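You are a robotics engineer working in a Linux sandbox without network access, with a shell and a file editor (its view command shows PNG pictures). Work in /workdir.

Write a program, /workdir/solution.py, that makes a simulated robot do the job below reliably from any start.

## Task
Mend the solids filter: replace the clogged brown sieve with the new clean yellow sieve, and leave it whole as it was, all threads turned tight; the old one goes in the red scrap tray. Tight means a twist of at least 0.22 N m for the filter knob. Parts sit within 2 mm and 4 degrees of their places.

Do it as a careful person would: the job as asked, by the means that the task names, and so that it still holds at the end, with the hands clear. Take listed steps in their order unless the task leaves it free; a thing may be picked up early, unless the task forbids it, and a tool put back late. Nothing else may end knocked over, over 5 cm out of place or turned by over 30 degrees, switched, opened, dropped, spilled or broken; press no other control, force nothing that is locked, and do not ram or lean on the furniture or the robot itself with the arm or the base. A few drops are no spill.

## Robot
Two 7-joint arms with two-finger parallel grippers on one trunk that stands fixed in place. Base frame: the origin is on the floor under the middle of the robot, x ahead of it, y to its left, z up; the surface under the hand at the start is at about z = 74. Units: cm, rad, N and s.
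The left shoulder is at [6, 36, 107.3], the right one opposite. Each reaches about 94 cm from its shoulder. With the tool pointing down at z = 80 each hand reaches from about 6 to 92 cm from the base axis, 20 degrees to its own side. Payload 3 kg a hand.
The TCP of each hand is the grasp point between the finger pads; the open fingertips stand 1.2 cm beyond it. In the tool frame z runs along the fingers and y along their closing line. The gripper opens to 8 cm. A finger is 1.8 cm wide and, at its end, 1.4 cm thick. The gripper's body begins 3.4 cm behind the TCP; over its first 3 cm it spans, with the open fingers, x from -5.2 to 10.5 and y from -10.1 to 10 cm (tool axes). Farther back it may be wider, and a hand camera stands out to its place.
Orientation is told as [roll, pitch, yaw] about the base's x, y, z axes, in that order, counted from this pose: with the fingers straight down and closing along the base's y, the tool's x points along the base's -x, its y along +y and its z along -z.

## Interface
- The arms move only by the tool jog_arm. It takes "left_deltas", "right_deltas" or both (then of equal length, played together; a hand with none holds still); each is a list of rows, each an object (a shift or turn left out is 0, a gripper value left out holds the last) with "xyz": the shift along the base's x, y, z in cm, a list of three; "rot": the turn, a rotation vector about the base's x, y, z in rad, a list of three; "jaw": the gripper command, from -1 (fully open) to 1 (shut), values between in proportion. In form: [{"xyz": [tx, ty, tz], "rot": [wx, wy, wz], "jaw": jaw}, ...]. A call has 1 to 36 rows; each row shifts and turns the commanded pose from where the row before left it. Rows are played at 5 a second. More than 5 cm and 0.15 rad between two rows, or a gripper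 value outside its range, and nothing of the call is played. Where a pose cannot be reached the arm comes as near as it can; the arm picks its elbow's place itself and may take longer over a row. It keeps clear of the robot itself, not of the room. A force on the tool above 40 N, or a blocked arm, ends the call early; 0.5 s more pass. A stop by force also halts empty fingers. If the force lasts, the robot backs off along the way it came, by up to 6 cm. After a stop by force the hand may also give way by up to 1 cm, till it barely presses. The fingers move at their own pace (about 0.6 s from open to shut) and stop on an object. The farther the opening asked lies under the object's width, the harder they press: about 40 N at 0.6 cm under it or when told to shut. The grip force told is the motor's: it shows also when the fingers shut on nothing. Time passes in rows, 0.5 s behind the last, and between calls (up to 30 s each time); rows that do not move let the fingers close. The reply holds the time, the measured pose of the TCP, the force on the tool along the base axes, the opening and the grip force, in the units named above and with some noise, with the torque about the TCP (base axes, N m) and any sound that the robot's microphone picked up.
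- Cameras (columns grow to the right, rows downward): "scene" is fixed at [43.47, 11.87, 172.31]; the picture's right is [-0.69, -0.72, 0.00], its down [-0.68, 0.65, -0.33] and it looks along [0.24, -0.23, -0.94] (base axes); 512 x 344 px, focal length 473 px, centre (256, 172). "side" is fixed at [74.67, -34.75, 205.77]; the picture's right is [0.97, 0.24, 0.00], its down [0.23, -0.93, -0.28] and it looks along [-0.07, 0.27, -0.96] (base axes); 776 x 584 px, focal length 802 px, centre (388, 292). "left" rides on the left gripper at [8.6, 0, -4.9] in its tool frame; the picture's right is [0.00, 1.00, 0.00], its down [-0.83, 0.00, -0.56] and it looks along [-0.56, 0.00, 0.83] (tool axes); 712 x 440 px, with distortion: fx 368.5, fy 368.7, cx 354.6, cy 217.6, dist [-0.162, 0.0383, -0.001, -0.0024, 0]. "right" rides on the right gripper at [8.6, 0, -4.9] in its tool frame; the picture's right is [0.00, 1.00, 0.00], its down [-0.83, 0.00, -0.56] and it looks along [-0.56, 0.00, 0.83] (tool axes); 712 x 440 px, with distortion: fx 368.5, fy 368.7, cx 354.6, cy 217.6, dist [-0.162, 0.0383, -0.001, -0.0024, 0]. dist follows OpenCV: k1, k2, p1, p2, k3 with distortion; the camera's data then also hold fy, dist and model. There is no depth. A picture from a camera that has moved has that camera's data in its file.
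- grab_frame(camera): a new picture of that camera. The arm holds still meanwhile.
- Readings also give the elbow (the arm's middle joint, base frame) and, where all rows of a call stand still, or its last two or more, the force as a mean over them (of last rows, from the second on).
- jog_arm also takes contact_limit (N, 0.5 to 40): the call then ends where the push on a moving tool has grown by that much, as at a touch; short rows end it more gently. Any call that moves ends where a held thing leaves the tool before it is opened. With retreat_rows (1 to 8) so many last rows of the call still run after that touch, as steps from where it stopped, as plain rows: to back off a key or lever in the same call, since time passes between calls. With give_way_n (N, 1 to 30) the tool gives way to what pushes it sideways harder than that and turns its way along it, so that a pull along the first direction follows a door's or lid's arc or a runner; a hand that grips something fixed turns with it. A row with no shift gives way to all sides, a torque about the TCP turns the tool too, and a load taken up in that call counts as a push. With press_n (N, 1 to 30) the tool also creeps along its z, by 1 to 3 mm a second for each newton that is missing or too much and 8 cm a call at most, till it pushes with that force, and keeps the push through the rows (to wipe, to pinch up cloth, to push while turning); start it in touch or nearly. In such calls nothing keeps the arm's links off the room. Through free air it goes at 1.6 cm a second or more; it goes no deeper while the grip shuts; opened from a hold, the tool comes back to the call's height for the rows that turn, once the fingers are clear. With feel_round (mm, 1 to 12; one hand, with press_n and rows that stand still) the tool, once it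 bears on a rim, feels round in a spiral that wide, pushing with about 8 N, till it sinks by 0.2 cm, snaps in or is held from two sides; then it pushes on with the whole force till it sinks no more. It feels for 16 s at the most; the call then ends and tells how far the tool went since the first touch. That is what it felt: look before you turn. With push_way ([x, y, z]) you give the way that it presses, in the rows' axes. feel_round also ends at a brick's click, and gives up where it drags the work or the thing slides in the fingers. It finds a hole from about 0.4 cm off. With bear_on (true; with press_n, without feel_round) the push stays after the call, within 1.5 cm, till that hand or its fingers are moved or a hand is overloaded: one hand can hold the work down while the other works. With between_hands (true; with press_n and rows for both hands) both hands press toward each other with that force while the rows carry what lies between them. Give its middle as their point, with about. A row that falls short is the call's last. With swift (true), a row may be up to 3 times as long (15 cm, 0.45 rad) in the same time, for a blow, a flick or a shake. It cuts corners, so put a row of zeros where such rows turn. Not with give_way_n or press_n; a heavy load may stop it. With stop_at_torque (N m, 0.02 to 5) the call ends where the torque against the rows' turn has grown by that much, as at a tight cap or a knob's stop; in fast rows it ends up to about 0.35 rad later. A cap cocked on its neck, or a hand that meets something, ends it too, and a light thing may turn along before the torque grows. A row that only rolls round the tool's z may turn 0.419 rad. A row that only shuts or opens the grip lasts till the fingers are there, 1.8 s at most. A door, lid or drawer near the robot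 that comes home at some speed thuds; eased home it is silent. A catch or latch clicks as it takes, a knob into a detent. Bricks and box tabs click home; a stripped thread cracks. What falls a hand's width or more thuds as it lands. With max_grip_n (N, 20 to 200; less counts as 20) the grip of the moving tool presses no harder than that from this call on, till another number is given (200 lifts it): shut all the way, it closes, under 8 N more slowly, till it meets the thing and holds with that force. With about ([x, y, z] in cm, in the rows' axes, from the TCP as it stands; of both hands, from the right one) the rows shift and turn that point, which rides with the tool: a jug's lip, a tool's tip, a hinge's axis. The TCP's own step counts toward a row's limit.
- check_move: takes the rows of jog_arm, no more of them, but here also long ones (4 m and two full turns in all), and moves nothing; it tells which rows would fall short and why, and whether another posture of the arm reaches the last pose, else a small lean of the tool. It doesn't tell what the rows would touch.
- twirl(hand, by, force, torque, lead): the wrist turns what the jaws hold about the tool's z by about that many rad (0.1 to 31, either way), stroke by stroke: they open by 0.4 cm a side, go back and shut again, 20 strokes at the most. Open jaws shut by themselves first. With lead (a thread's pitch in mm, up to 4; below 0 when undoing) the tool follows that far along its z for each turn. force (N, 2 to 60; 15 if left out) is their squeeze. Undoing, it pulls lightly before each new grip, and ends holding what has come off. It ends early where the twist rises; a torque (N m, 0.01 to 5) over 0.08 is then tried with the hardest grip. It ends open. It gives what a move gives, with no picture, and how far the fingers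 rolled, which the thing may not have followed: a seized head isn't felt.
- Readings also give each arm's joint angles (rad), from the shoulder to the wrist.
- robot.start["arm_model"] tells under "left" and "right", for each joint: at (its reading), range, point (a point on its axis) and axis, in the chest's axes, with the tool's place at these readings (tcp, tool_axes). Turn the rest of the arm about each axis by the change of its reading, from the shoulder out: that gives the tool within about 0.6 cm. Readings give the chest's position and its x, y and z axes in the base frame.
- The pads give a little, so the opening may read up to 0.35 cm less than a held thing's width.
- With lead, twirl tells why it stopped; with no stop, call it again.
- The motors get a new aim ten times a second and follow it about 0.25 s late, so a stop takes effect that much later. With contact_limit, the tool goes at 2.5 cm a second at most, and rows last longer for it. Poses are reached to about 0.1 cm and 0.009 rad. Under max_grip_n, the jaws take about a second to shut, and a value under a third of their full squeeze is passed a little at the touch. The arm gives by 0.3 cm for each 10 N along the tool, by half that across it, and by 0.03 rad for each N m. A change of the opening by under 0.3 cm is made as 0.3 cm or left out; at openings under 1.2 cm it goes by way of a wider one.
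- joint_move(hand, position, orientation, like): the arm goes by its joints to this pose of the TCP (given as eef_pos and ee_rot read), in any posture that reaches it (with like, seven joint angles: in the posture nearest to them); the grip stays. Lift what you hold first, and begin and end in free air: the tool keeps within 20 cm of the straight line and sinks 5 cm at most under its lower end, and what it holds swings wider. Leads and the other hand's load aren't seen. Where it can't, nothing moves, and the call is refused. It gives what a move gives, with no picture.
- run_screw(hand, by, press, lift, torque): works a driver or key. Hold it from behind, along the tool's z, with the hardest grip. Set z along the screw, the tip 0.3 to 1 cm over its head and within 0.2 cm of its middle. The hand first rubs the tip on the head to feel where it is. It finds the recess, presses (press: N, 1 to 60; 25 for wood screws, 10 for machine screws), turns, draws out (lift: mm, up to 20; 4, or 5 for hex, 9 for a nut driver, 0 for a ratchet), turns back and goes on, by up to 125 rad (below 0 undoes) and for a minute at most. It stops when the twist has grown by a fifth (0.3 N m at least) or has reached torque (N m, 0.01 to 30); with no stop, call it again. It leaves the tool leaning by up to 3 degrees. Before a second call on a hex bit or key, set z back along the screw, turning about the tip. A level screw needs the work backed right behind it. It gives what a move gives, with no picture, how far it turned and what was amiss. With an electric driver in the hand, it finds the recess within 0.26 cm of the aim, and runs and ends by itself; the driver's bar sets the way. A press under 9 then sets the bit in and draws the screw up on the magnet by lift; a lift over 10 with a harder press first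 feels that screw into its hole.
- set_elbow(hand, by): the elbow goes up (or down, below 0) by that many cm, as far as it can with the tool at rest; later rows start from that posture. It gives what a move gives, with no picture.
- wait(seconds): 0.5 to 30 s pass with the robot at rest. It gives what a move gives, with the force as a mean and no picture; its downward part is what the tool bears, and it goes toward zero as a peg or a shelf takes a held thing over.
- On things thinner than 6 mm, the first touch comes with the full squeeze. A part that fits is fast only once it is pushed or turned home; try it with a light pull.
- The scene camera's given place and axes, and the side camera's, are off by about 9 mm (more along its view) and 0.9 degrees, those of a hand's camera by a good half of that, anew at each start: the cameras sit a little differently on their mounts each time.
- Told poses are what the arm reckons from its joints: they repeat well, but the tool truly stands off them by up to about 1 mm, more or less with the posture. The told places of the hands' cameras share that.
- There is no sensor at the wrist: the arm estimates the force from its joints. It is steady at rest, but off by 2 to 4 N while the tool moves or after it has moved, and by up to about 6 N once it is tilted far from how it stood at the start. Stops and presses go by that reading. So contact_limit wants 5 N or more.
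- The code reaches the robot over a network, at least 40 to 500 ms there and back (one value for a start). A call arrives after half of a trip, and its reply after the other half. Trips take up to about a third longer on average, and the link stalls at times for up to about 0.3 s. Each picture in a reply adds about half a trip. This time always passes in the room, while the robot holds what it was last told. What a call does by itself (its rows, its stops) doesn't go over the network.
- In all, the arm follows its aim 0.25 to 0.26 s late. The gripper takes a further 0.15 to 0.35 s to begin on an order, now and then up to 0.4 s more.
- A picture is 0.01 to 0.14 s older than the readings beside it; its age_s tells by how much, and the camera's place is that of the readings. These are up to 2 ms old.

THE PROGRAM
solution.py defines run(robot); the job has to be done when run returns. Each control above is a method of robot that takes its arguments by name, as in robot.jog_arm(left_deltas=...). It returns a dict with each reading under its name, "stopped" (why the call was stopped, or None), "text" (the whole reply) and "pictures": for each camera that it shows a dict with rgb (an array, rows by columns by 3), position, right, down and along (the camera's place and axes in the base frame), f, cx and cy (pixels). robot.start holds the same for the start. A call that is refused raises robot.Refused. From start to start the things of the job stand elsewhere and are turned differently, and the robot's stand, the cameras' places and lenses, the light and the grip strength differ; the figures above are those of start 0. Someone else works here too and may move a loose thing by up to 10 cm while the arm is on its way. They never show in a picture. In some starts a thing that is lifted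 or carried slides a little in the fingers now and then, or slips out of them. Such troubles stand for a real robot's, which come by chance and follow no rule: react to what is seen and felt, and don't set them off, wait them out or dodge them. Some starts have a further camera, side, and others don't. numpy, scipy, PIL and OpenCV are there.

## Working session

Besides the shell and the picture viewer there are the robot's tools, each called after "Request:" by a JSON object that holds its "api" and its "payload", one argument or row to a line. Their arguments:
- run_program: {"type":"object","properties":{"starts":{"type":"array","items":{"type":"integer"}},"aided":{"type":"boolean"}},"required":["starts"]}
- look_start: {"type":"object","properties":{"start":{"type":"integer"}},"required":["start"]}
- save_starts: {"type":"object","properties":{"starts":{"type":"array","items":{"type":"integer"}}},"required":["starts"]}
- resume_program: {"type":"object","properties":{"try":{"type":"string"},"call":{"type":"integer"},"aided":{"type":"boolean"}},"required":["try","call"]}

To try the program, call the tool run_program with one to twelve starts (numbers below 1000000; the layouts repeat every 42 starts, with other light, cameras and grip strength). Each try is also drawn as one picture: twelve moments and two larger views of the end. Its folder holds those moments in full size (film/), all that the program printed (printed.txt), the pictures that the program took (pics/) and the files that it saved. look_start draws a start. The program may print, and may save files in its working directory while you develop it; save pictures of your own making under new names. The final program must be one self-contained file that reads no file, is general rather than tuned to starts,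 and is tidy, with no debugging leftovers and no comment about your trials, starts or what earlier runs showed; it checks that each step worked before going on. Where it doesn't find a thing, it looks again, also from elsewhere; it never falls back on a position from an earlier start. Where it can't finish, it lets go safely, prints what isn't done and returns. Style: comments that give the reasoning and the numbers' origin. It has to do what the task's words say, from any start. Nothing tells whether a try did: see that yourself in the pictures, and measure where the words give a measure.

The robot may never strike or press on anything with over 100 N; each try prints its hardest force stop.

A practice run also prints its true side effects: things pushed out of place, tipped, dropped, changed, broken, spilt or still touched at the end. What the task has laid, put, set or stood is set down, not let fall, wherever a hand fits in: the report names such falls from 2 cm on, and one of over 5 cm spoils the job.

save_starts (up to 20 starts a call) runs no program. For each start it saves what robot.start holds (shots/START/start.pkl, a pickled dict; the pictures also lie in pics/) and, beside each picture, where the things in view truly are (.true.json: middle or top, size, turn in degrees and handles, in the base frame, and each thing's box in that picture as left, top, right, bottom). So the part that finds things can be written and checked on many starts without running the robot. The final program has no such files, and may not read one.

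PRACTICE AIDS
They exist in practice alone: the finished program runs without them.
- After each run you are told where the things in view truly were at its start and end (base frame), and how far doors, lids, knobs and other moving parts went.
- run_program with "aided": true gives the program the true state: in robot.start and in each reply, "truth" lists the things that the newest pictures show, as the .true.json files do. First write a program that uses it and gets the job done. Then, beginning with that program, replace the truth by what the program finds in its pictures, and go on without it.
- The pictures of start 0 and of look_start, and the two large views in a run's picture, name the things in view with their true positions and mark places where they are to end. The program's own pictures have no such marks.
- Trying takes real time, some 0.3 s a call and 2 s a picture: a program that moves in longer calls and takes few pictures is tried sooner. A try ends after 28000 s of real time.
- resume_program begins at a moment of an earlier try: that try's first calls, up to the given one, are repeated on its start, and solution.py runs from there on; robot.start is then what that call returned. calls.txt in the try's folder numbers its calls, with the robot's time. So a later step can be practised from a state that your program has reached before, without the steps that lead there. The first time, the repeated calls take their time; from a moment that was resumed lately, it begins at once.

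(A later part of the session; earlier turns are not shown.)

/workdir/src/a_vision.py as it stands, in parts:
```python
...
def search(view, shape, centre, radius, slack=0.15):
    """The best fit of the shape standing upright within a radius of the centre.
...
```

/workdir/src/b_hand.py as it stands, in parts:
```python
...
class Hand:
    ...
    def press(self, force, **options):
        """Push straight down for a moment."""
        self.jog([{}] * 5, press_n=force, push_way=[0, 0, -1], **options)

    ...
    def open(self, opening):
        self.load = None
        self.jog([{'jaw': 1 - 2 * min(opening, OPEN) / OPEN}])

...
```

```bash
cd /workdir && cat > sm.py <<'E'
import sys,glob,re,os
run=sys.argv[1]; N=int(sys.argv[2]) if len(sys.argv)>2 else 6
for d in sorted(glob.glob(f'/workdir/runs/{int(run):03d}_*'),key=lambda d:int(d.split('start')[1])):
    f=d+'/log.txt' if os.path.exists(d+'/log.txt') else d+'/printed.txt'
    L=open(f).read().split('\n'); print('==',d.split('/')[-1]); n=0; top=''
    for i,l in enumerate(L):
        m=re.match(r'\s*[\d.]+ #\d+\s{1,4}> (\w+.*)',l)
        if m and len(l)-len(l[12:].lstrip())<=13: top=m.group(1)
        l2=re.sub(r"'hardest press[^']*',? ?|'stops so far[^']*',? ?|; the commanded pose is now the measured one|'the held[^']*'",'',l)
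        if 'Setback' in l or 'Error' in l or ('!!' in l and not re.search(r'\[\]|twirl|first touch',l2)):
            n+=1
            if n<=N: print('  ',f'[{top[:24]}]',re.sub(r'\s+',' ',l2)[:170])
E
python3 sm.py 19 4
```

```text
== 019_start0
   [park]  173.1 #98 !! jog_arm ['heard: thud', 'stopped in row 27 (right hand): the held thing left the tool']
   [park] Setback: the knob has slipped out of the fingers.
   [take_loose knob] Setback: the knob does not show from close by.
   [tighten] Setback: the filter is no longer made out.
== 019_start1
   [scrap] Setback: the brown sieve does not get down to the floor of the tray.
   [scrap]  305.5 #192 !! jog_arm ['the right forearm leant on something, up to 127 N', 'stopped in row 2 (right hand): the arm was blocked']
   [scrap] Setback: the right hand was stopped on its way: stopped in row 2 (right hand): the arm was blocked.
   [back_off]  308.7 #193 !! jog_arm ['the right forearm leant on something, up to 66 N', ]
== 019_start2
   [fit_on] Setback: the filter is no longer made out.
   [find_again]  512.5 #376 !! jog_arm ['the right forearm leant on something, up to 35 N', 'stopped in row 18 (right hand): the arm was blocked (forearm on something outside)']
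   [find_again] Setback: the right hand was stopped on its way: stopped in row 18 (right hand): the arm was blocked (forearm on something outside).
   [find_again]  515.5 #378 !! jog_arm ['the right forearm leant on something, up to 11 N', ]
== 019_start3
   [scrap] Setback: the brown sieve does not get down to the floor of the tray.
   [scrap] Setback: the tray is not where it was.
   [fit_on] Setback: the yellow sieve does not show on its seat.
   [find_again]  395.1 #280 !! jog_arm ['the right forearm leant on something, up to 54 N', 'stopped in row 26 (right hand): the arm was blocked']
== 019_start4
   [fit_on]  374.3 #233 !! jog_arm ['stopped in row 3 (left hand): the held thing left the tool']
   [fit_on] Setback: the yellow sieve has slipped out of the fingers.
   [fit_on] Setback: the yellow sieve does not show on its seat.
   [find_again]  504.8 #319 !! jog_arm ["left hand out of reach, approached as far as the arm can: row 1 (row 1: the arm would meet the robot's body; short by 0.5 cm and 0.105 rad)"]
== 019_start5
   [fit_on] Setback: the yellow sieve does not show on its seat.
   [fit_on] Setback: the filter is no longer made out.
== 019_start6
   [scrap] Setback: the tray is not where it was.
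   [take_loose yellow sieve]  363.0 #244 !! jog_arm ['the left forearm leant on something, up to 42 N', 'stopped in row 3 (left hand): the arm was blocked (forearm on something outside)']
   [take_loose yellow sieve] Setback: the left hand was stopped on its way: stopped in row 3 (left hand): the arm was blocked (forearm on something outside).
   [take_loose yellow sieve]  379.2 #258 !! jog_arm ['the left forearm leant on something, up to 9 N', ]
== 019_start11
   [scrap] Setback: the brown sieve does not get down to the floor of the tray.
   [scrap] Setback: the tray is not where it was.
   [fit_on] Setback: the yellow sieve does not show on its seat.
   [find_again] Setback: the yellow sieve was not found.
== 019_start14
   [scrap] Setback: the brown sieve does not get down to the floor of the tray.
   [scrap] Setback: the brown sieve does not get down to the floor of the tray.
   [scrap] Setback: the brown sieve does not get down to the floor of the tray.
   [scrap] Setback: the brown sieve does not get down to the floor of the tray.
== 019_start18
   [fit_on] Setback: the yellow sieve does not show on its seat.
   [find_again]  453.9 #252 !! jog_arm ['right hand out of reach, approached as far as the arm can: row 23 (row 23: joint 7 at its end (1 is at the shoulder); short by 2.1 cm and 0.122 r
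   [find_again]  455.0 #253 !! jog_arm ['right hand out of reach, approached as far as the arm can: row 1 (row 1: joint 7 at its end (1 is at the shoulder); short by 1.9 cm and 0.122 rad
   [find_again] Setback: the right hand does not reach [65.6 -3.2 94.3].
== 019_start22
   [park]  224.2 #139 !! jog_arm ['heard: thud', 'stopped in row 6 (right hand): the held thing left the tool']
   [park] Setback: the baffle has slipped out of the fingers.
   [scrap] Setback: the tray is not where it was.
   [fit_on]  355.5 #229 !! jog_arm ['heard: thud', 'stopped in row 3 (left hand): the held thing left the tool']
== 019_start37
   [scrap] Setback: the tray is not where it was.
   [fit_on] Setback: the yellow sieve does not show on its seat.
   [find_again]  365.2 #263 !! jog_arm ['right hand out of reach, approached as far as the arm can: row 23 (row 23: joint 7 at its end (1 is at the shoulder); short by 1.4 cm and 0.087 r
   [find_again]  366.0 #264 !! jog_arm ['right hand out of reach, approached as far as the arm can: row 1 (row 1: joint 7 at its end (1 is at the shoulder); short by 1.3 cm and 0.07 rad)
```

```bash
cd /workdir && ls && wc -l src/*.py dev.py sm.py && cat dev.py && cat sm.py
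```

```text
__pycache__
ba.py
body.py
dev.py
ed.py
geo.py
geo0.pkl
lib.py
mk.sh
mkres.py
mont.py
pics
runs
rv.py
shots
sm.py
solution.py
src
src_v1
start0
t10.py
t11.py
t12.py
t13.py
t14.py
t2.py
t3.py
t4.py
t5.py
t6.py
t7.py
t8.py
t9.py
tr.py
v
  418 src/a_vision.py
  191 src/b_hand.py
  604 src/c_job.py
   30 src/d_exp.py
   21 src/d_full_old.py
   77 dev.py
   12 sm.py
 1353 total


# ======== development logging (not part of the final program) ========
import pickle, time, functools
np.set_printoptions(precision=3, suppress=True, linewidth=200)
_H = {}
def _fmt(v):
    if isinstance(v, Pose): return f'<{v.p.round(2)} y{v.yaw:.3f} t{min(v.tilt, math.pi - v.tilt):.3f}>'
    if isinstance(v, Fit): return f'{_fmt(v.pose)} s{v.support:.2f}'
    if isinstance(v, (Part, Shape, Hand)): return v.name
    if isinstance(v, View): return f'view{getattr(v, "n", "")}'
    if isinstance(v, float): return f'{v:.2f}'
    if isinstance(v, np.ndarray): return str(v.round(2))
    if isinstance(v, Job): return ''
    if isinstance(v, (list, tuple)): return '[' + ','.join(_fmt(x) for x in v) + ']'
    return str(v)[:150]
_depth = [0]; _clock = [0, 0]
def _log(*a): print(f'{_clock[0]:6.1f} #{_clock[1]:<4d}' + ' ' * _depth[0], *a)
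def _trace(owner, name, enter=True, extra=None):
    f = getattr(owner, name, None) if owner else globals().get(name)
    if f is None: return
    @functools.wraps(f)
    def g(*a, **k):
        if enter: _log('>', name, *map(_fmt, a[1:] if owner else a))
        _depth[0] += 1
        try: r = f(*a, **k)
        finally: _depth[0] -= 1
        if not enter: _log(name, *map(_fmt, a[1:] if owner else a), '->', _fmt(r), extra(*a) if extra else '')
        return r
    if owner: setattr(owner, name, g)
    else: globals()[name] = g
def _state(h, *a):
    r = h.reading; n = h.name
    return f"| at {r[n + '_eef_pos']} {r[n + '_ee_rot']} F{r[n + '_ft_force']} T{r[n + '_wrist_torque']} w{r[n + '_grip_width']}"
for _n in 'survey calibrate sight_filter locate take_loose take_off_rod draw_off park scrap thread_on fit_on unscrew tighten retire find_again back_off leave'.split(): _trace(Job, _n)
_say = print
for _n in 'seated close_on stand_down comes_free find_in'.split(): _trace(Job, _n, False)
for _n in 'line_up feel_to shut press'.split(): _trace(Hand, _n, False, _state)
for _n in 'search is_bare'.split(): _trace(None, _n, False)
_trace(Job, 'see_past_load', False, lambda j: (lambda h: f'grasp {h.load.grasp.p.round(3)} part {_fmt(h.pose @ h.load.grasp)} up {(h.pose @ h.load.grasp).R[:2, 2]} s{_last[-3:]}')(j.hand))
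_last = [0]; _fit = fit
def fit(*a, **k):
    r = _fit(*a, **k); _last.append(round(float(r.support), 2))
    if len(a[0]) > 1: _log('calib', _fmt(r), len(a[0]), a[0][0].mount.p)
    return r
_reaches = Hand.reaches
def _r2(h, *a):
    r = _reaches(h, *a)
    if not r: _log('unreachable', h.name, _fmt(a[0]), heading_of(a[0].R), _txt[0][:200])
    return r
Hand.reaches = _r2
_look = Hand.look; _txt = ['']
def _l2(h):
    v = _look(h); v.n = _clock[1]
    with open('views.pkl', 'ab') as f: pickle.dump((v.n, h.name, v.tool.p, v.tool.R, v.opening, v.mount.p, v.mount.R, h.load and (h.load.part.name, h.load.grasp.p, h.load.grasp.R)), f)
    return v
Hand.look = _l2
class _Spy:
    def __init__(s, robot): s._r = robot; s.start = robot.start; s.Refused = robot.Refused; s._seen = {}
    def __getattr__(s, name):
        f = getattr(s._r, name)
        def g(**k):
            _clock[1] += 1; r = f(**k); _clock[0] = r.get('clock', _clock[0]); _txt[0] = r['text']
            known = ('clock', 'left_', 'right_', 'chest', 'left joints', 'right joints')
            if name not in ('check_move', 'grab_frame'):
                odd = [l for l in r['text'].split('\n') if not l.startswith(known) and 'changed by as much as was asked' not in l]
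                if odd: _log('!!', name, odd)
            if name == 'grab_frame':
                for t in r.get('truth', []):
                    now = (t.get('centre'), t.get('yaw'), t.get('tilt'))
                    if s._seen.get(t['name']) != now and now[0] and t['name'] not in ('leaflet', 'work board'): _log('   TRUE', t['name'], *now)
                    s._seen[t['name']] = now
            return r
        return g
_run = run
def run(robot):
    t0 = time.time(); _run(_Spy(robot)); print('real s', round(time.time() - t0), 'sim s', _clock[0])
import sys,glob,re,os
run=sys.argv[1]; N=int(sys.argv[2]) if len(sys.argv)>2 else 6
for d in sorted(glob.glob(f'/workdir/runs/{int(run):03d}_*'),key=lambda d:int(d.split('start')[1])):
    f=d+'/log.txt' if os.path.exists(d+'/log.txt') else d+'/printed.txt'
    L=open(f).read().split('\n'); print('==',d.split('/')[-1]); n=0; top=''
    for i,l in enumerate(L):
        m=re.match(r'\s*[\d.]+ #\d+\s{1,4}> (\w+.*)',l)
        if m and len(l)-len(l[12:].lstrip())<=13: top=m.group(1)
        l2=re.sub(r"'hardest press[^']*',? ?|'stops so far[^']*',? ?|; the commanded pose is now the measured one|'the held[^']*'",'',l)
        if 'Setback' in l or 'Error' in l or ('!!' in l and not re.search(r'\[\]|twirl|first touch',l2)):
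            n+=1
            if n<=N: print('  ',f'[{top[:24]}]',re.sub(r'\s+',' ',l2)[:170])
```

```bash
cd /workdir && cat src/a_vision.py
```

```text
"""Change the sieve of the solids filter.

The filter is a stack on a threaded rod: sieve, baffle, lid, knob. It is taken
apart from the top, the brown sieve is set into the scrap tray, the yellow one
goes onto the rod, and the stack is built up again and screwed tight.

Everything is found in the hand cameras' pictures by fitting the edges of the
parts. Lengths are in cm, angles in rad, forces in N.
"""
import copy
import math
from collections import namedtuple

import cv2
import numpy as np
from scipy.spatial.transform import Rotation

UP = np.array([0.0, 0.0, 1.0])


class Setback(Exception):
    """A step did not go as it should."""


# --------------------------------------------------------------------- poses

def turn(vector):
    return Rotation.from_rotvec(vector).as_matrix()


def turn_vector(matrix):
    return Rotation.from_matrix(matrix).as_rotvec()


def wrap(angle, period=2 * math.pi):
    return (angle + period / 2) % period - period / 2


def apart(a, b):
    """Distance as seen from above."""
    return math.hypot(a[0] - b[0], a[1] - b[1])


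class Pose:
    """A place p and the axes R of a thing; called, it carries points along."""

    def __init__(self, p, R=np.eye(3)):
        self.p, self.R = np.array(p, float), R

    def __call__(self, points):
        return points @ self.R.T + self.p

    def __matmul__(self, other):
        return Pose(self(other.p), self.R @ other.R)

    def inverse(self):
        return Pose(-self.p @ self.R, self.R.T)

    def nudged(self, step):
        return Pose(self.p + step[:3], turn(step[3:]) @ self.R)

    @property
    def yaw(self):
        return math.atan2(self.R[1, 0] - self.R[0, 1], self.R[0, 0] + self.R[1, 1])

    @property
    def tilt(self):
        return math.acos(np.clip(self.R[2, 2], -1, 1))


def upright(p, yaw=0.0):
    return Pose(p, turn(yaw * UP))


# -------------------------------------------------------------------- shapes
# An edge has a hue: the mix of red, green and blue that is stronger on its
# inner side than on its outer one. Bare metal mirrors its surroundings, so its
# edges may go either way.

LIGHT = np.array([1.0, 1.0, 1.0]) / 3
DARK = -LIGHT
YELLOW = np.array([0.5, 0.5, -1.0])
BROWN = np.array([0.0, 1.0, -1.0])
BLUE = np.array([-1.0, 0.0, 1.0])
CYAN = np.array([0.0, 0.5, 0.5])
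RED = np.array([1.0, -0.5, -0.5])
EITHER = np.zeros(3)

# Some edges only stand out on the side that faces the camera, or away from it.
NEAR, FAR, ALL = 1, -1, 0


def ring(radius, z, hue, side=ALL, lobes=0, depth=0.0):
    """Points, tangents, outward normals, hues and sides of a level circle."""
    count = 96 if lobes else int(np.clip(24 * radius, 18, 72))
    angle = np.arange(count) * 2 * math.pi / count
    out = np.stack([np.cos(angle), np.sin(angle), np.zeros(count)], 1)
    r = (radius + depth * np.cos(lobes * angle))[:, None]
    along = np.cross(UP, out) - out * (depth * lobes * np.sin(lobes * angle))[:, None] / r
    return out * r + z * UP, along, out, np.tile(hue, (count, 1)), np.full(count, side)


def bar(start, end, out, hue, side=ALL, count=8):
    """The same for a straight edge."""
    along = np.subtract(end, start) / math.dist(start, end)
    rows = [np.tile(np.asarray(v, float), (count, 1)) for v in (along, out, hue)]
    return np.linspace(start, end, count), *rows, np.full(count, side)


def copies(edge, *matrices):
    """A straight edge, turned or mirrored by each of the matrices."""
    return [(*(v @ m.T for v in edge[:3]), *edge[3:]) for m in matrices]


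class Shape:
    """The edges of a thing, with its foot at the origin.

    solids are tubes (inner radius, outer radius, bottom, top) that hide what
    lies behind them; period is the turn after which it looks the same again.
    """

    def __init__(self, name, edges, solids=(), period=0.0):
        self.name, self.solids, self.period = name, solids, period
        self.at, self.along, self.out, self.hue, self.side = map(np.concatenate, zip(*edges))

    def seen_from(self, eye):
        """Which edge points show from a place given in the shape's own axes."""
        sight = eye - self.at
        shown = self.side * np.sum(sight * self.out, 1) >= 0
        sight /= np.linalg.norm(sight, axis=1, keepdims=True)
        ray = self.at[:, None] + sight[:, None] * np.arange(0.15, 12, 0.1)[:, None]
        r, z = np.hypot(ray[..., 0], ray[..., 1]), ray[..., 2]
        for inner, outer, bottom, top in self.solids:
            shown &= ~((r > inner) & (r < outer) & (z > bottom) & (z < top)).any(1)
        return shown


# The sizes below were measured on the parts, in close views from several sides.
ROD_TOP = 12.5  # above the filter's foot
QUARTERS = [turn(k * math.pi / 2 * UP) for k in range(4)]
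BOWL_SOLIDS = [(4.4, 4.8, 0, 8.35), (0, 0.5, 0, ROD_TOP)]
BOWL_RIM = ring(5.02, 8.38, DARK, FAR)
THROUGH_LID = [BOWL_RIM, ring(5.16, 8.5, LIGHT, NEAR), ring(3.08, 7.5, -BLUE),
               ring(1.48, 9.77, -BLUE, NEAR)]
BOSS_SOLID = (0, 1.45, 9.8, 11.17)


def knob_outline(foot):
    return [ring(1.93, foot + 1.6, DARK, FAR, 12, 0.048),
            ring(1.93, foot + 0.59, DARK, NEAR, 12, 0.048)]


def sieve(name, hue, outside):
    return Shape(name,
                 [ring(3.99, 2.62, outside), ring(3.67, 2.62, DARK), ring(1.09, 4.8, hue),
                  ring(0.43, 4.8, -hue), ring(3.98, 0.14, outside, NEAR)],
                 [(3.72, 3.96, 0, 2.58), (0.5, 1.06, 0, 4.77)])


# The open bowl shows its rim with the black sealing ring in it.
OPEN_BOWL = Shape('open bowl',
                  [BOWL_RIM, ring(4.8, 8.53, DARK, NEAR), ring(4.55, 8.53, LIGHT),
                   ring(4.28, 8.38, DARK)], BOWL_SOLIDS)
LIDDED_BOWL = Shape('bowl with its lid', THROUGH_LID + [ring(1.48, 11.2, EITHER)],
                    BOWL_SOLIDS + [BOSS_SOLID])
WHOLE_FILTER = Shape('filter', THROUGH_LID + knob_outline(11.19),
                     BOWL_SOLIDS + [BOSS_SOLID, (0, 1.85, 11.85, 12.76)], math.pi / 6)
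KNOB_SHAPE = Shape('knob', knob_outline(0) + [ring(0.41, 1.6, DARK)],
             [(0.5, 1.7, 0.62, 1.57)], math.pi / 6)
LID_EDGES = [ring(5.16, 0.67, CYAN, NEAR), ring(1.475, 3.3, EITHER), ring(1.475, 1.85, EITHER, NEAR),
             ring(0.44, 3.3, DARK)]
LID_SHAPE = Shape('lid', LID_EDGES + [ring(5.16, 1.5, CYAN, FAR)], [(0.5, 1.45, 1.88, 3.27)])
BAFFLE_SHAPE = Shape('baffle',
               [ring(4.08, 0.29, BLUE, FAR), ring(4.08, 0.22, BLUE, NEAR), ring(3.08, 0.26, -BLUE),
                ring(1.18, 1.8, CYAN), ring(0.435, 1.8, -CYAN)]
               + copies(bar((1.5, 0.4, 0.26), (2.8, 0.4, 0.26), (0, 1, 0), BLUE), *QUARTERS)
               + copies(bar((1.5, -0.4, 0.26), (2.8, -0.4, 0.26), (0, -1, 0), BLUE), *QUARTERS),
               [(0.5, 1.15, 0, 1.77)], math.pi / 2)
NEW_SIEVE_SHAPE = sieve('yellow sieve', YELLOW, YELLOW)
OLD_SIEVE_SHAPE = sieve('brown sieve', LIGHT, EITHER)
TRAY = Shape('scrap tray',
             [edge for z, side in ((2.9, FAR), (0.3, NEAR)) for edge in
              copies(bar((6.5, -6, z), (6.5, 6, z), (1, 0, 0), RED, side, 20), *QUARTERS[::2])
              + copies(bar((-5, 7.5, z), (5, 7.5, z), (0, 1, 0), RED, side, 20), *QUARTERS[::2])],
             period=math.pi)

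BOTH_FINGERS = np.eye(3), np.diag([1.0, -1.0, 1.0])


def pads(opening):
    """The outline of the dark finger pads that faces the camera, in tool axes."""
    y = opening / 2
    edges = [bar((0.85, y + 0.3, 0.958), (0.85, y + 0.85, 0.958), (0, 0, 1), DARK),
             bar((0.87, y + 0.945, 0.9), (0.9, y + 0.941, -0.3), (0, 1, 0), DARK),
             bar((0.6, y + 0.818, -0.6), (-0.6, y + 0.818, -0.6), (0, 1, 0), DARK),
             bar((-0.9, y + 0.3, -0.557), (-0.9, y + 0.8, -0.557), (-1, 0, 0), DARK)]
    return Shape('pads', [one for edge in edges for one in copies(edge, *BOTH_FINGERS)])


def finger_blocks(opening):
    """Corners of blocks that enclose the fingers: pad, shank and root."""
    outlines = [[(-0.1, 1.3), (1.5, 1.3), (1.5, -0.75), (-0.1, -0.75)],
                [(0.7, -0.3), (1.5, -0.3), (2.8, -2.4), (1.2, -2.4)],
                [(0.0, -2.4), (2.8, -2.4), (2.8, -3.4), (0.0, -3.4)]]
    return [np.array([(x, opening / 2 + y, z) for x in (-1.05, 1.05) for y, z in outline]) @ mirror
            for outline in outlines for mirror in BOTH_FINGERS]


# -------------------------------------------------------------------- seeing

class View:
    """A hand camera's picture, with where the tool was when it was taken."""

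    def __init__(self, picture, tool, opening, mount):
        self.lens = picture
        self.rgb = cv2.GaussianBlur(np.asarray(picture['rgb'], np.float32), (0, 0), 0.8)
        self.tool, self.opening, self.mount = tool, opening, mount
        self.blocks = [tool(block) for block in finger_blocks(opening)]

    @property
    def camera(self):
        return self.tool @ self.mount

    def project(self, points, mount=None):
        camera = self.tool @ (mount or self.mount)
        local = (points - camera.p) @ camera.R
        depth = np.maximum(local[..., 2], 0.1)
        x, y = local[..., 0] / depth, local[..., 1] / depth
        k1, k2, p1, p2, k3 = self.lens['dist']
        r2 = x * x + y * y
        radial = 1 + r2 * (k1 + r2 * (k2 + r2 * k3))
        u = x * radial + 2 * p1 * x * y + p2 * (r2 + 2 * x * x)
        v = y * radial + 2 * p2 * x * y + p1 * (r2 + 2 * y * y)
        return np.stack([self.lens['f'] * u + self.lens['cx'],
                         self.lens['fy'] * v + self.lens['cy']], -1)

    def clear_pixels(self, fingers=False):
        """Where the room is seen: off the border, the fingers and what they hold."""
        clear = np.ones(self.rgb.shape[:2], np.uint8)
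        for block in [] if fingers else self.blocks:
            corners = np.clip(self.project(block), -1e4, 1e4).astype(np.int32)
            cv2.fillConvexPoly(clear, cv2.convexHull(corners), 0)
        return cv2.erode(clear, np.ones((7, 7)), borderValue=0) > 0

    def outline(self, points, along, out):
        """Pixels of edge points, and the outward normals there."""
        pixel = self.project(points)
        normal = (self.project(points + 0.02 * along) - pixel)[..., ::-1] * (1, -1)
        outward = np.sum((self.project(points + 0.02 * out) - pixel) * normal, -1, keepdims=True)
        length = np.linalg.norm(normal, axis=-1, keepdims=True) + 1e-9
        return pixel, normal * np.sign(outward) / length


def pick_pixels(image, pixel):
    u = np.clip(pixel[..., 0] + 0.5, 0, image.shape[1] - 1).astype(int)
    v = np.clip(pixel[..., 1] + 0.5, 0, image.shape[0] - 1).astype(int)
    return image[v, u]


def grid(centre, radius, step):
    """Level places within a radius of the centre."""
    line = np.arange(-radius, radius + step / 2, step)
    offsets = np.array([(x, y, 0) for x in line for y in line])
    return offsets[np.linalg.norm(offsets, axis=1) <= radius] + centre


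def scan(view, shape, places, turns, step):
    """Score from -1 to 1 of the shape in each turn (rows) and place (columns).

    An edge point counts where the picture changes across it in the right hue
    and direction. Faint and strong edges count alike from about 8 grey levels
    on, so that a strong foreign edge cannot outweigh a whole faint outline.
    """
    eye = view.camera.p
    pixels_per_step = step * view.lens['f'] / np.linalg.norm(places.mean(0) - eye)
    blur = max(1.0, 0.45 * pixels_per_step)
    smooth = cv2.GaussianBlur(view.rgb, (0, 0), blur)
    slope = np.stack(np.gradient(smooth, axis=(1, 0)), 2) * 2.5 * blur
    clear = view.clear_pixels(shape.name == 'pads')
    some = slice(None, None, 1 + len(shape.at) // 130)
    either = ~shape.hue[some].any(1)
    hue = np.where(either[:, None], LIGHT, shape.hue[some])
    scores = []
    for R in turns:
        at, along, out = (v[some] @ R.T for v in (shape.at, shape.along, shape.out))
        for chunk in np.array_split(places, 1 + len(places) // 500):
            points = chunk[:, None] + at
            facing = shape.side[some] * np.sum((eye - points) * out, -1) >= 0
            pixel, normal = view.outline(points, along, out)
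            change = np.einsum('mnac,nc->mna', pick_pixels(slope, pixel), hue)
            agree = -np.sum(change * normal, -1) / np.sqrt(np.sum(change ** 2, -1) + 16)
            agree = np.where(either, np.abs(agree), agree) ** 3
            seen = facing & pick_pixels(clear, pixel)
            scores.append((agree * seen).sum(1) / np.maximum(seen.sum(1), 0.6 * facing.sum(1)))
    return np.concatenate(scores).reshape(len(turns), -1)


Match = namedtuple('Match', 'points pixel normal weight')


def match_edges(view, shape, pose, reach):
    """For each edge point that shows, the picture's best edge within reach pixels."""
    points = pose(shape.at)
    pixel, normal = view.outline(points, shape.along @ pose.R.T, shape.out @ pose.R.T)
    shown = shape.seen_from(pose.inverse()(view.camera.p))
    shown &= pick_pixels(view.clear_pixels(shape.name == 'pads'), pixel)
    points, pixel, normal, hue = points[shown], pixel[shown], normal[shown], shape.hue[shown]
    if not shown.any():
        return Match(points, pixel, normal, np.zeros(0))

    # Colour profiles across the edge in half pixels, each five pixels broad.
    steps = np.arange(-reach - 1, reach + 1.1, 0.5)
    profile = 0
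    for aside in range(-2, 3):
        middle = pixel + aside * normal[:, ::-1] * (1, -1)
        where = (middle[:, None] + steps[:, None] * normal[:, None]).astype(np.float32)
        profile = profile + cv2.remap(view.rgb, where, None, cv2.INTER_LINEAR,
                                      borderMode=cv2.BORDER_REPLICATE) / 5
    jump, steps = profile[:, :-4] - profile[:, 4:], steps[2:-2]
    strength = np.where(hue.any(1)[:, None], np.einsum('nsc,nc->ns', jump, hue),
                        np.linalg.norm(jump, axis=2) / math.sqrt(3))

    # The peak, preferring near ones, refined by a parabola through three samples.
    peak = np.argmax(strength * np.exp(-0.25 * (steps / reach) ** 2), 1)
    inner = np.clip(peak, 1, len(steps) - 2)
    before, top, after = (strength[np.arange(len(peak)), inner + k] for k in (-1, 0, 1))
    bend = np.minimum(before - 2 * top + after, -1e-6)
    offset = steps[inner] + 0.5 * np.clip((before - after) / (2 * bend), -1, 1)
    # Grain makes steps of up to 3 grey levels; from 13 on an edge is beyond doubt.
    weight = np.where(peak == inner, np.clip((top - 3) / 10, 0, 1), 0)
    return Match(points, pixel + offset[:, None] * normal, normal, weight)


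Fit = namedtuple('Fit', 'pose support')


def fit(views, shape, pose, spread, reaches=(6, 4, 3, 2, 2), mount_spread=None):
    """Move the shape onto the edges in the views (robust least squares).

    spread is how far each of the three shifts and three turns may be off
    beforehand. With mount_spread, the camera's seat on the hand is fitted
    along, held also by the finger pads, and is left in the views. The support
    is the share of edge points that end within a pixel of a real edge.
    """
    mount = views[0].mount
    spread = np.concatenate([spread, np.zeros(6) if mount_spread is None else mount_spread])
    free = np.flatnonzero(spread)
    state = np.zeros(12)
    for reach in reaches:
        now = pose.nudged(state[:6])
        terms = [(view, match_edges(view, shape, now, reach), True) for view in views]
        if mount_spread is not None:
            terms += [(view, match_edges(view, pads(view.opening), view.tool, reach), False)
                      for view in views]
        weight = np.concatenate([found.weight for _, found, _ in terms])

        def misses(x):
            shift, seat = pose.nudged(x[:6]) @ now.inverse(), mount.nudged(x[6:])
            return np.concatenate([
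                np.sum((view.project(shift(found.points) if moves else found.points, seat)
                        - found.pixel) * found.normal, 1) for view, found, moves in terms])

        for _ in range(3):
            miss = misses(state)
            slope = np.stack([misses(state + 1e-4 * np.eye(12)[k]) - miss for k in free], 1) / 1e-4
            weighted = slope.T * weight ** 2 / (1 + (4 * miss / reach) ** 2)
            prior = spread[free] ** -2.0
            state[free] -= np.linalg.solve(weighted @ slope + np.diag(prior),
                                           weighted @ miss + prior * state[free])
        if mount_spread is not None:
            for view in views:
                view.mount = mount.nudged(state[6:])
    good = (np.abs(misses(state)) < 1) & (weight > 0.1)
    return Fit(pose.nudged(state[:6]), good.sum() / max(len(good), 0.25 * len(shape.at)))


def search(view, shape, centre, radius, slack=0.15):
    """The best fit of the shape standing upright within a radius of the centre.

    slack is how far the height of its foot may differ from the centre's.
    """
    step = 0.5 if shape is TRAY else 0.3 if radius > 15 else 0.2
    places = grid(centre, radius, step)
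    if radius > 5:  # a wide search leaves out what is not in sight or, for the tray, not red
        pixel = view.project(places)
        likely = pick_pixels(view.clear_pixels(), pixel)
        if shape is TRAY:
            likely &= pick_pixels(view.rgb, pixel) @ RED > 20
        places = places[likely] if likely.any() else places[:1]
    yaws = np.arange(0, shape.period or 1, min(shape.period / 6, 0.1) or 1)
    turns = [turn(yaw * UP) for yaw in yaws]
    # Only the tray's outline changes much with its turn.
    scores = scan(view, shape, places, turns if shape is TRAY else turns[:1], step).max(0)
    spread = 1, 1, slack, 0, 0, 0.2 * bool(shape.period)
    best = Fit(Pose(centre), 0.0)
    for _ in range(3):
        place = places[np.argmax(scores)]
        scores[np.linalg.norm(places - place, axis=1) < 1.0] = -1
        yaw = yaws[np.argmax(scan(view, shape, place[None], turns, step))]
        found = fit([view], shape, upright(place, yaw), spread)
        best = max(best, found, key=lambda f: f.support)
    return best


def mount_by_pads(view):
    """The camera's seat, shifted to where the finger pads look as they do in the view."""
    shifts = np.concatenate([grid(z * UP, 1.8, 0.12) for z in np.arange(-2.2, 2.3, 0.14)])
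    scores = scan(view, pads(view.opening), view.tool(-shifts), [view.tool.R], 0.12)
    return Pose(view.mount.p + shifts[np.argmax(scores)], view.mount.R)


def is_bare(view, centre, radius):
    """Whether a patch of the table is in sight and free of edges."""
    pixel = view.project(grid(centre, radius, 0.08))
    seen = pick_pixels(view.clear_pixels(), pixel)
    smooth = cv2.GaussianBlur(view.rgb, (0, 0), 1.2)
    slope = np.hypot(*np.gradient(smooth, axis=(0, 1))).max(2)
    return seen.mean() > 0.5 and np.mean(pick_pixels(slope, pixel)[seen] > 3.5) < 0.01
```

```bash
cd /workdir && cat src/b_hand.py
```

```text
# --------------------------------------------------------------------- hands

FINGERS_DOWN = np.diag([-1.0, 1.0, -1.0])
OPEN = 8.0
SQUEEZE = 30       # ample for these light parts, and for the knob's twist
ROW_SHIFT = 4.5    # just under the limits of a row: 5 cm, 0.15 rad, 0.419 rad in a pure roll
ROW_TURN = 0.145
ROW_ROLL = 0.41

# grasp: the part's pose in tool axes; askew: it was not standing flat when it was gripped
Load = namedtuple('Load', 'part width grasp askew', defaults=[False])


def attitude(heading, lean=0.0):
    """Tool axes for fingers that lean from straight down; leaning lifts the camera's side."""
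    return turn(heading * UP) @ turn((0, lean, 0)) @ FINGERS_DOWN


def heading_of(R):
    return math.atan2(-R[0, 1], R[1, 1])


def swing_between(a, b):
    """The shortest turn vector that takes direction a to direction b."""
    axis = np.cross(a, b)
    return axis * math.atan2(np.linalg.norm(axis), a @ b) / (np.linalg.norm(axis) + 1e-12)


def camera_axes(picture):
    return turn(turn_vector(np.stack([picture[k] for k in ('right', 'down', 'along')], 1)))


def raised(pose, by):
    return Pose(pose.p + by * UP, pose.R)


def hand_hull(opening):
    """Points about 1 cm apart through the fingers, palm, cable box and camera."""
    boxes = [((-0.9, 0.9), (opening / 2, opening / 2 + 1.4), (-1.0, 1.2)),
             ((-1.0, 1.0), (opening / 2, opening / 2 + 2.8), (-3.4, -1.0)),
             ((-2.0, 2.0), (0, 10.2), (-6.4, -3.4)),
             ((-3.5, 3.5), (0, 10.2), (-12.0, -6.4)),
             ((-5.2, 10.5), (0, 3.0), (-9.0, -3.4))]
    half = np.concatenate([
        np.stack(np.meshgrid(*(np.linspace(a, b, math.ceil(b - a) + 1) for a, b in box)), -1)
        .reshape(-1, 3) for box in boxes])
    return np.concatenate([half @ mirror for mirror in BOTH_FINGERS])


class Hand:
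    """One arm with its gripper and camera."""

    def __init__(self, robot, name):
        self.robot, self.name, self.reading = robot, name, robot.start
        arm = robot.start['arm_model'][name]
        self.shoulder = np.add(robot.start['chest position'], arm['point'][0])
        self.wrist_range = np.array(arm['range'][6])
        self.wrist_sense = np.sign(np.dot(arm['axis'][6], arm['tool_axes'][2]))
        self.load = None
        self.calibrated = False

        # The camera sits up to 1.5 cm off its told seat; the pads show how.
        picture = robot.start['pictures'][name]
        self.mount = self.pose.inverse() @ Pose(picture['position'], camera_axes(picture))
        self.told_axes = self.mount.R
        self.view = View(picture, self.pose, self.opening, self.mount)
        self.mount = self.view.mount = mount_by_pads(self.view)

    @property
    def pose(self):
        R = Rotation.from_euler('xyz', self.reading[self.name + '_ee_rot']).as_matrix()
        return Pose(self.reading[self.name + '_eef_pos'], R @ FINGERS_DOWN)

    @property
    def opening(self):
        return self.reading[self.name + '_grip_width']

    @property
    def borne(self):
        """The downward force on the tool."""
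        return -self.reading[self.name + '_ft_force'][2]

    @property
    def roll_room(self):
        """The least and the greatest roll about the tool's z that the wrist has left."""
        angle = self.reading[self.name + '_joint angles'][6]
        return np.sort((self.wrist_range - angle) * self.wrist_sense)

    def facing(self, place):
        """The heading at which a lean brings the wrist towards the shoulder."""
        return math.atan2(self.shoulder[1] - place[1], self.shoulder[0] - place[0])

    def note(self, reading):
        """Keep a reply; returns why its call was stopped, if it was."""
        self.reading = reading
        if self.load and (self.opening < self.load.width - 0.6 or 'left the tool' in reading['text']):
            name, self.load = self.load.part.name, None
            raise Setback(f'the {name} has slipped out of the fingers')
        return reading['stopped']

    def jog(self, rows, **options):
        for first in range(0, len(rows), 36):
            deltas = {self.name + '_deltas': rows[first:first + 36]}
            stopped = self.note(self.robot.jog_arm(**deltas, **options))
            if stopped:
                return stopped
        return None

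    def rows_to(self, goal, step=ROW_SHIFT):
        """A straight way to the goal, rolling the way round that the wrist allows."""
        start = self.pose
        swing = swing_between(start.R[:, 2], goal.R[:, 2])
        roll = Pose(goal.p, (turn(swing) @ start.R).T @ goal.R).yaw
        if abs(roll) > 0.5:
            middle = self.roll_room.mean()
            roll = middle + wrap(roll - middle)
        shift = goal.p - start.p
        count = max(1, math.ceil(np.linalg.norm(shift) / step),
                    math.ceil((np.linalg.norm(swing) + abs(roll)) / ROW_TURN))
        axes = [turn(swing * t) @ start.R @ turn(roll * t * UP) for t in np.linspace(0, 1, count + 1)]
        return [{'xyz': (shift / count).tolist(), 'rot': turn_vector(b @ a.T).tolist()}
                for a, b in zip(axes, axes[1:])]

    def reaches(self, goal, rise=0.0):
        """Whether the arm gets to the goal by way of a point so far above it."""
        rows = self.rows_to(raised(goal, rise), 15)[:35] + [{'xyz': [0, 0, -rise]}]
        return 'fall short' not in self.robot.check_move(**{self.name + '_deltas': rows})['text']

    def go(self, goal, step=ROW_SHIFT, opening=None):
        """A move through free air, which has to arrive."""
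        for _ in range(2):
            rows = self.rows_to(goal, step)
            if opening is not None:
                rows[0]['jaw'] = 1 - 2 * opening / OPEN
            stopped = self.jog(rows)
            if stopped:
                raise Setback(f'the {self.name} hand was stopped on its way: {stopped}')
            miss = self.pose.inverse() @ goal
            if np.linalg.norm(miss.p) < 0.6 and np.linalg.norm(turn_vector(miss.R)) < 0.05:
                return
        raise Setback(f'the {self.name} hand does not reach {goal.p.round(1)}')

    def line_up(self, goal, within=0.06):
        """Get onto the goal more closely than the arm's usual 0.1 cm.

        The arm ignores the smallest steps, so each correction rides on a short hop.
        """
        self.go(goal, 2.0)
        for _ in range(4):
            shift, twist = goal.p - self.pose.p, turn_vector(goal.R @ self.pose.R.T)
            if np.linalg.norm(shift[:2]) < within and np.linalg.norm(twist) < 0.01:
                return
            self.jog([{'xyz': (0.8 * shift + 0.3 * UP).tolist(), 'rot': (0.8 * twist).tolist()},
                      {'xyz': [0, 0, -0.3]}])

    def feel_to(self, z, step, force):
        """Straight up or down to a height, or till a touch; returns whether it touched.

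        The arm stops 0.25 s late and gives 0.03 cm per N, so each 0.1 cm of a
        step adds about 4 N to the touch.
        """
        way = z - self.pose.p[2]
        count = max(1, math.ceil(abs(way) / step))
        return bool(self.jog([{'xyz': [0, 0, way / count]}] * count, contact_limit=force))

    def press(self, force, **options):
        """Push straight down for a moment."""
        self.jog([{}] * 5, press_n=force, push_way=[0, 0, -1], **options)

    def roll(self, angle):
        """Turn about the tool's z; positive is clockwise, seen from above."""
        count = max(1, math.ceil(abs(angle) / ROW_ROLL))
        self.jog([{'rot': (self.pose.R[:, 2] * angle / count).tolist()}] * count)

    def shut(self):
        self.jog([{'jaw': 1}], max_grip_n=SQUEEZE)

    def open(self, opening):
        self.load = None
        self.jog([{'jaw': 1 - 2 * min(opening, OPEN) / OPEN}])

    def look(self):
        """A picture once the arm has settled."""
        self.note(self.robot.wait(seconds=0.5))
        picture = self.robot.grab_frame(camera=self.name)['pictures'][self.name]
        # The camera's axes are told more finely than the tool's.
        tool = Pose(self.pose.p, camera_axes(picture) @ self.told_axes.T)
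        self.view = View(picture, tool, self.opening, self.mount)
        return self.view
```

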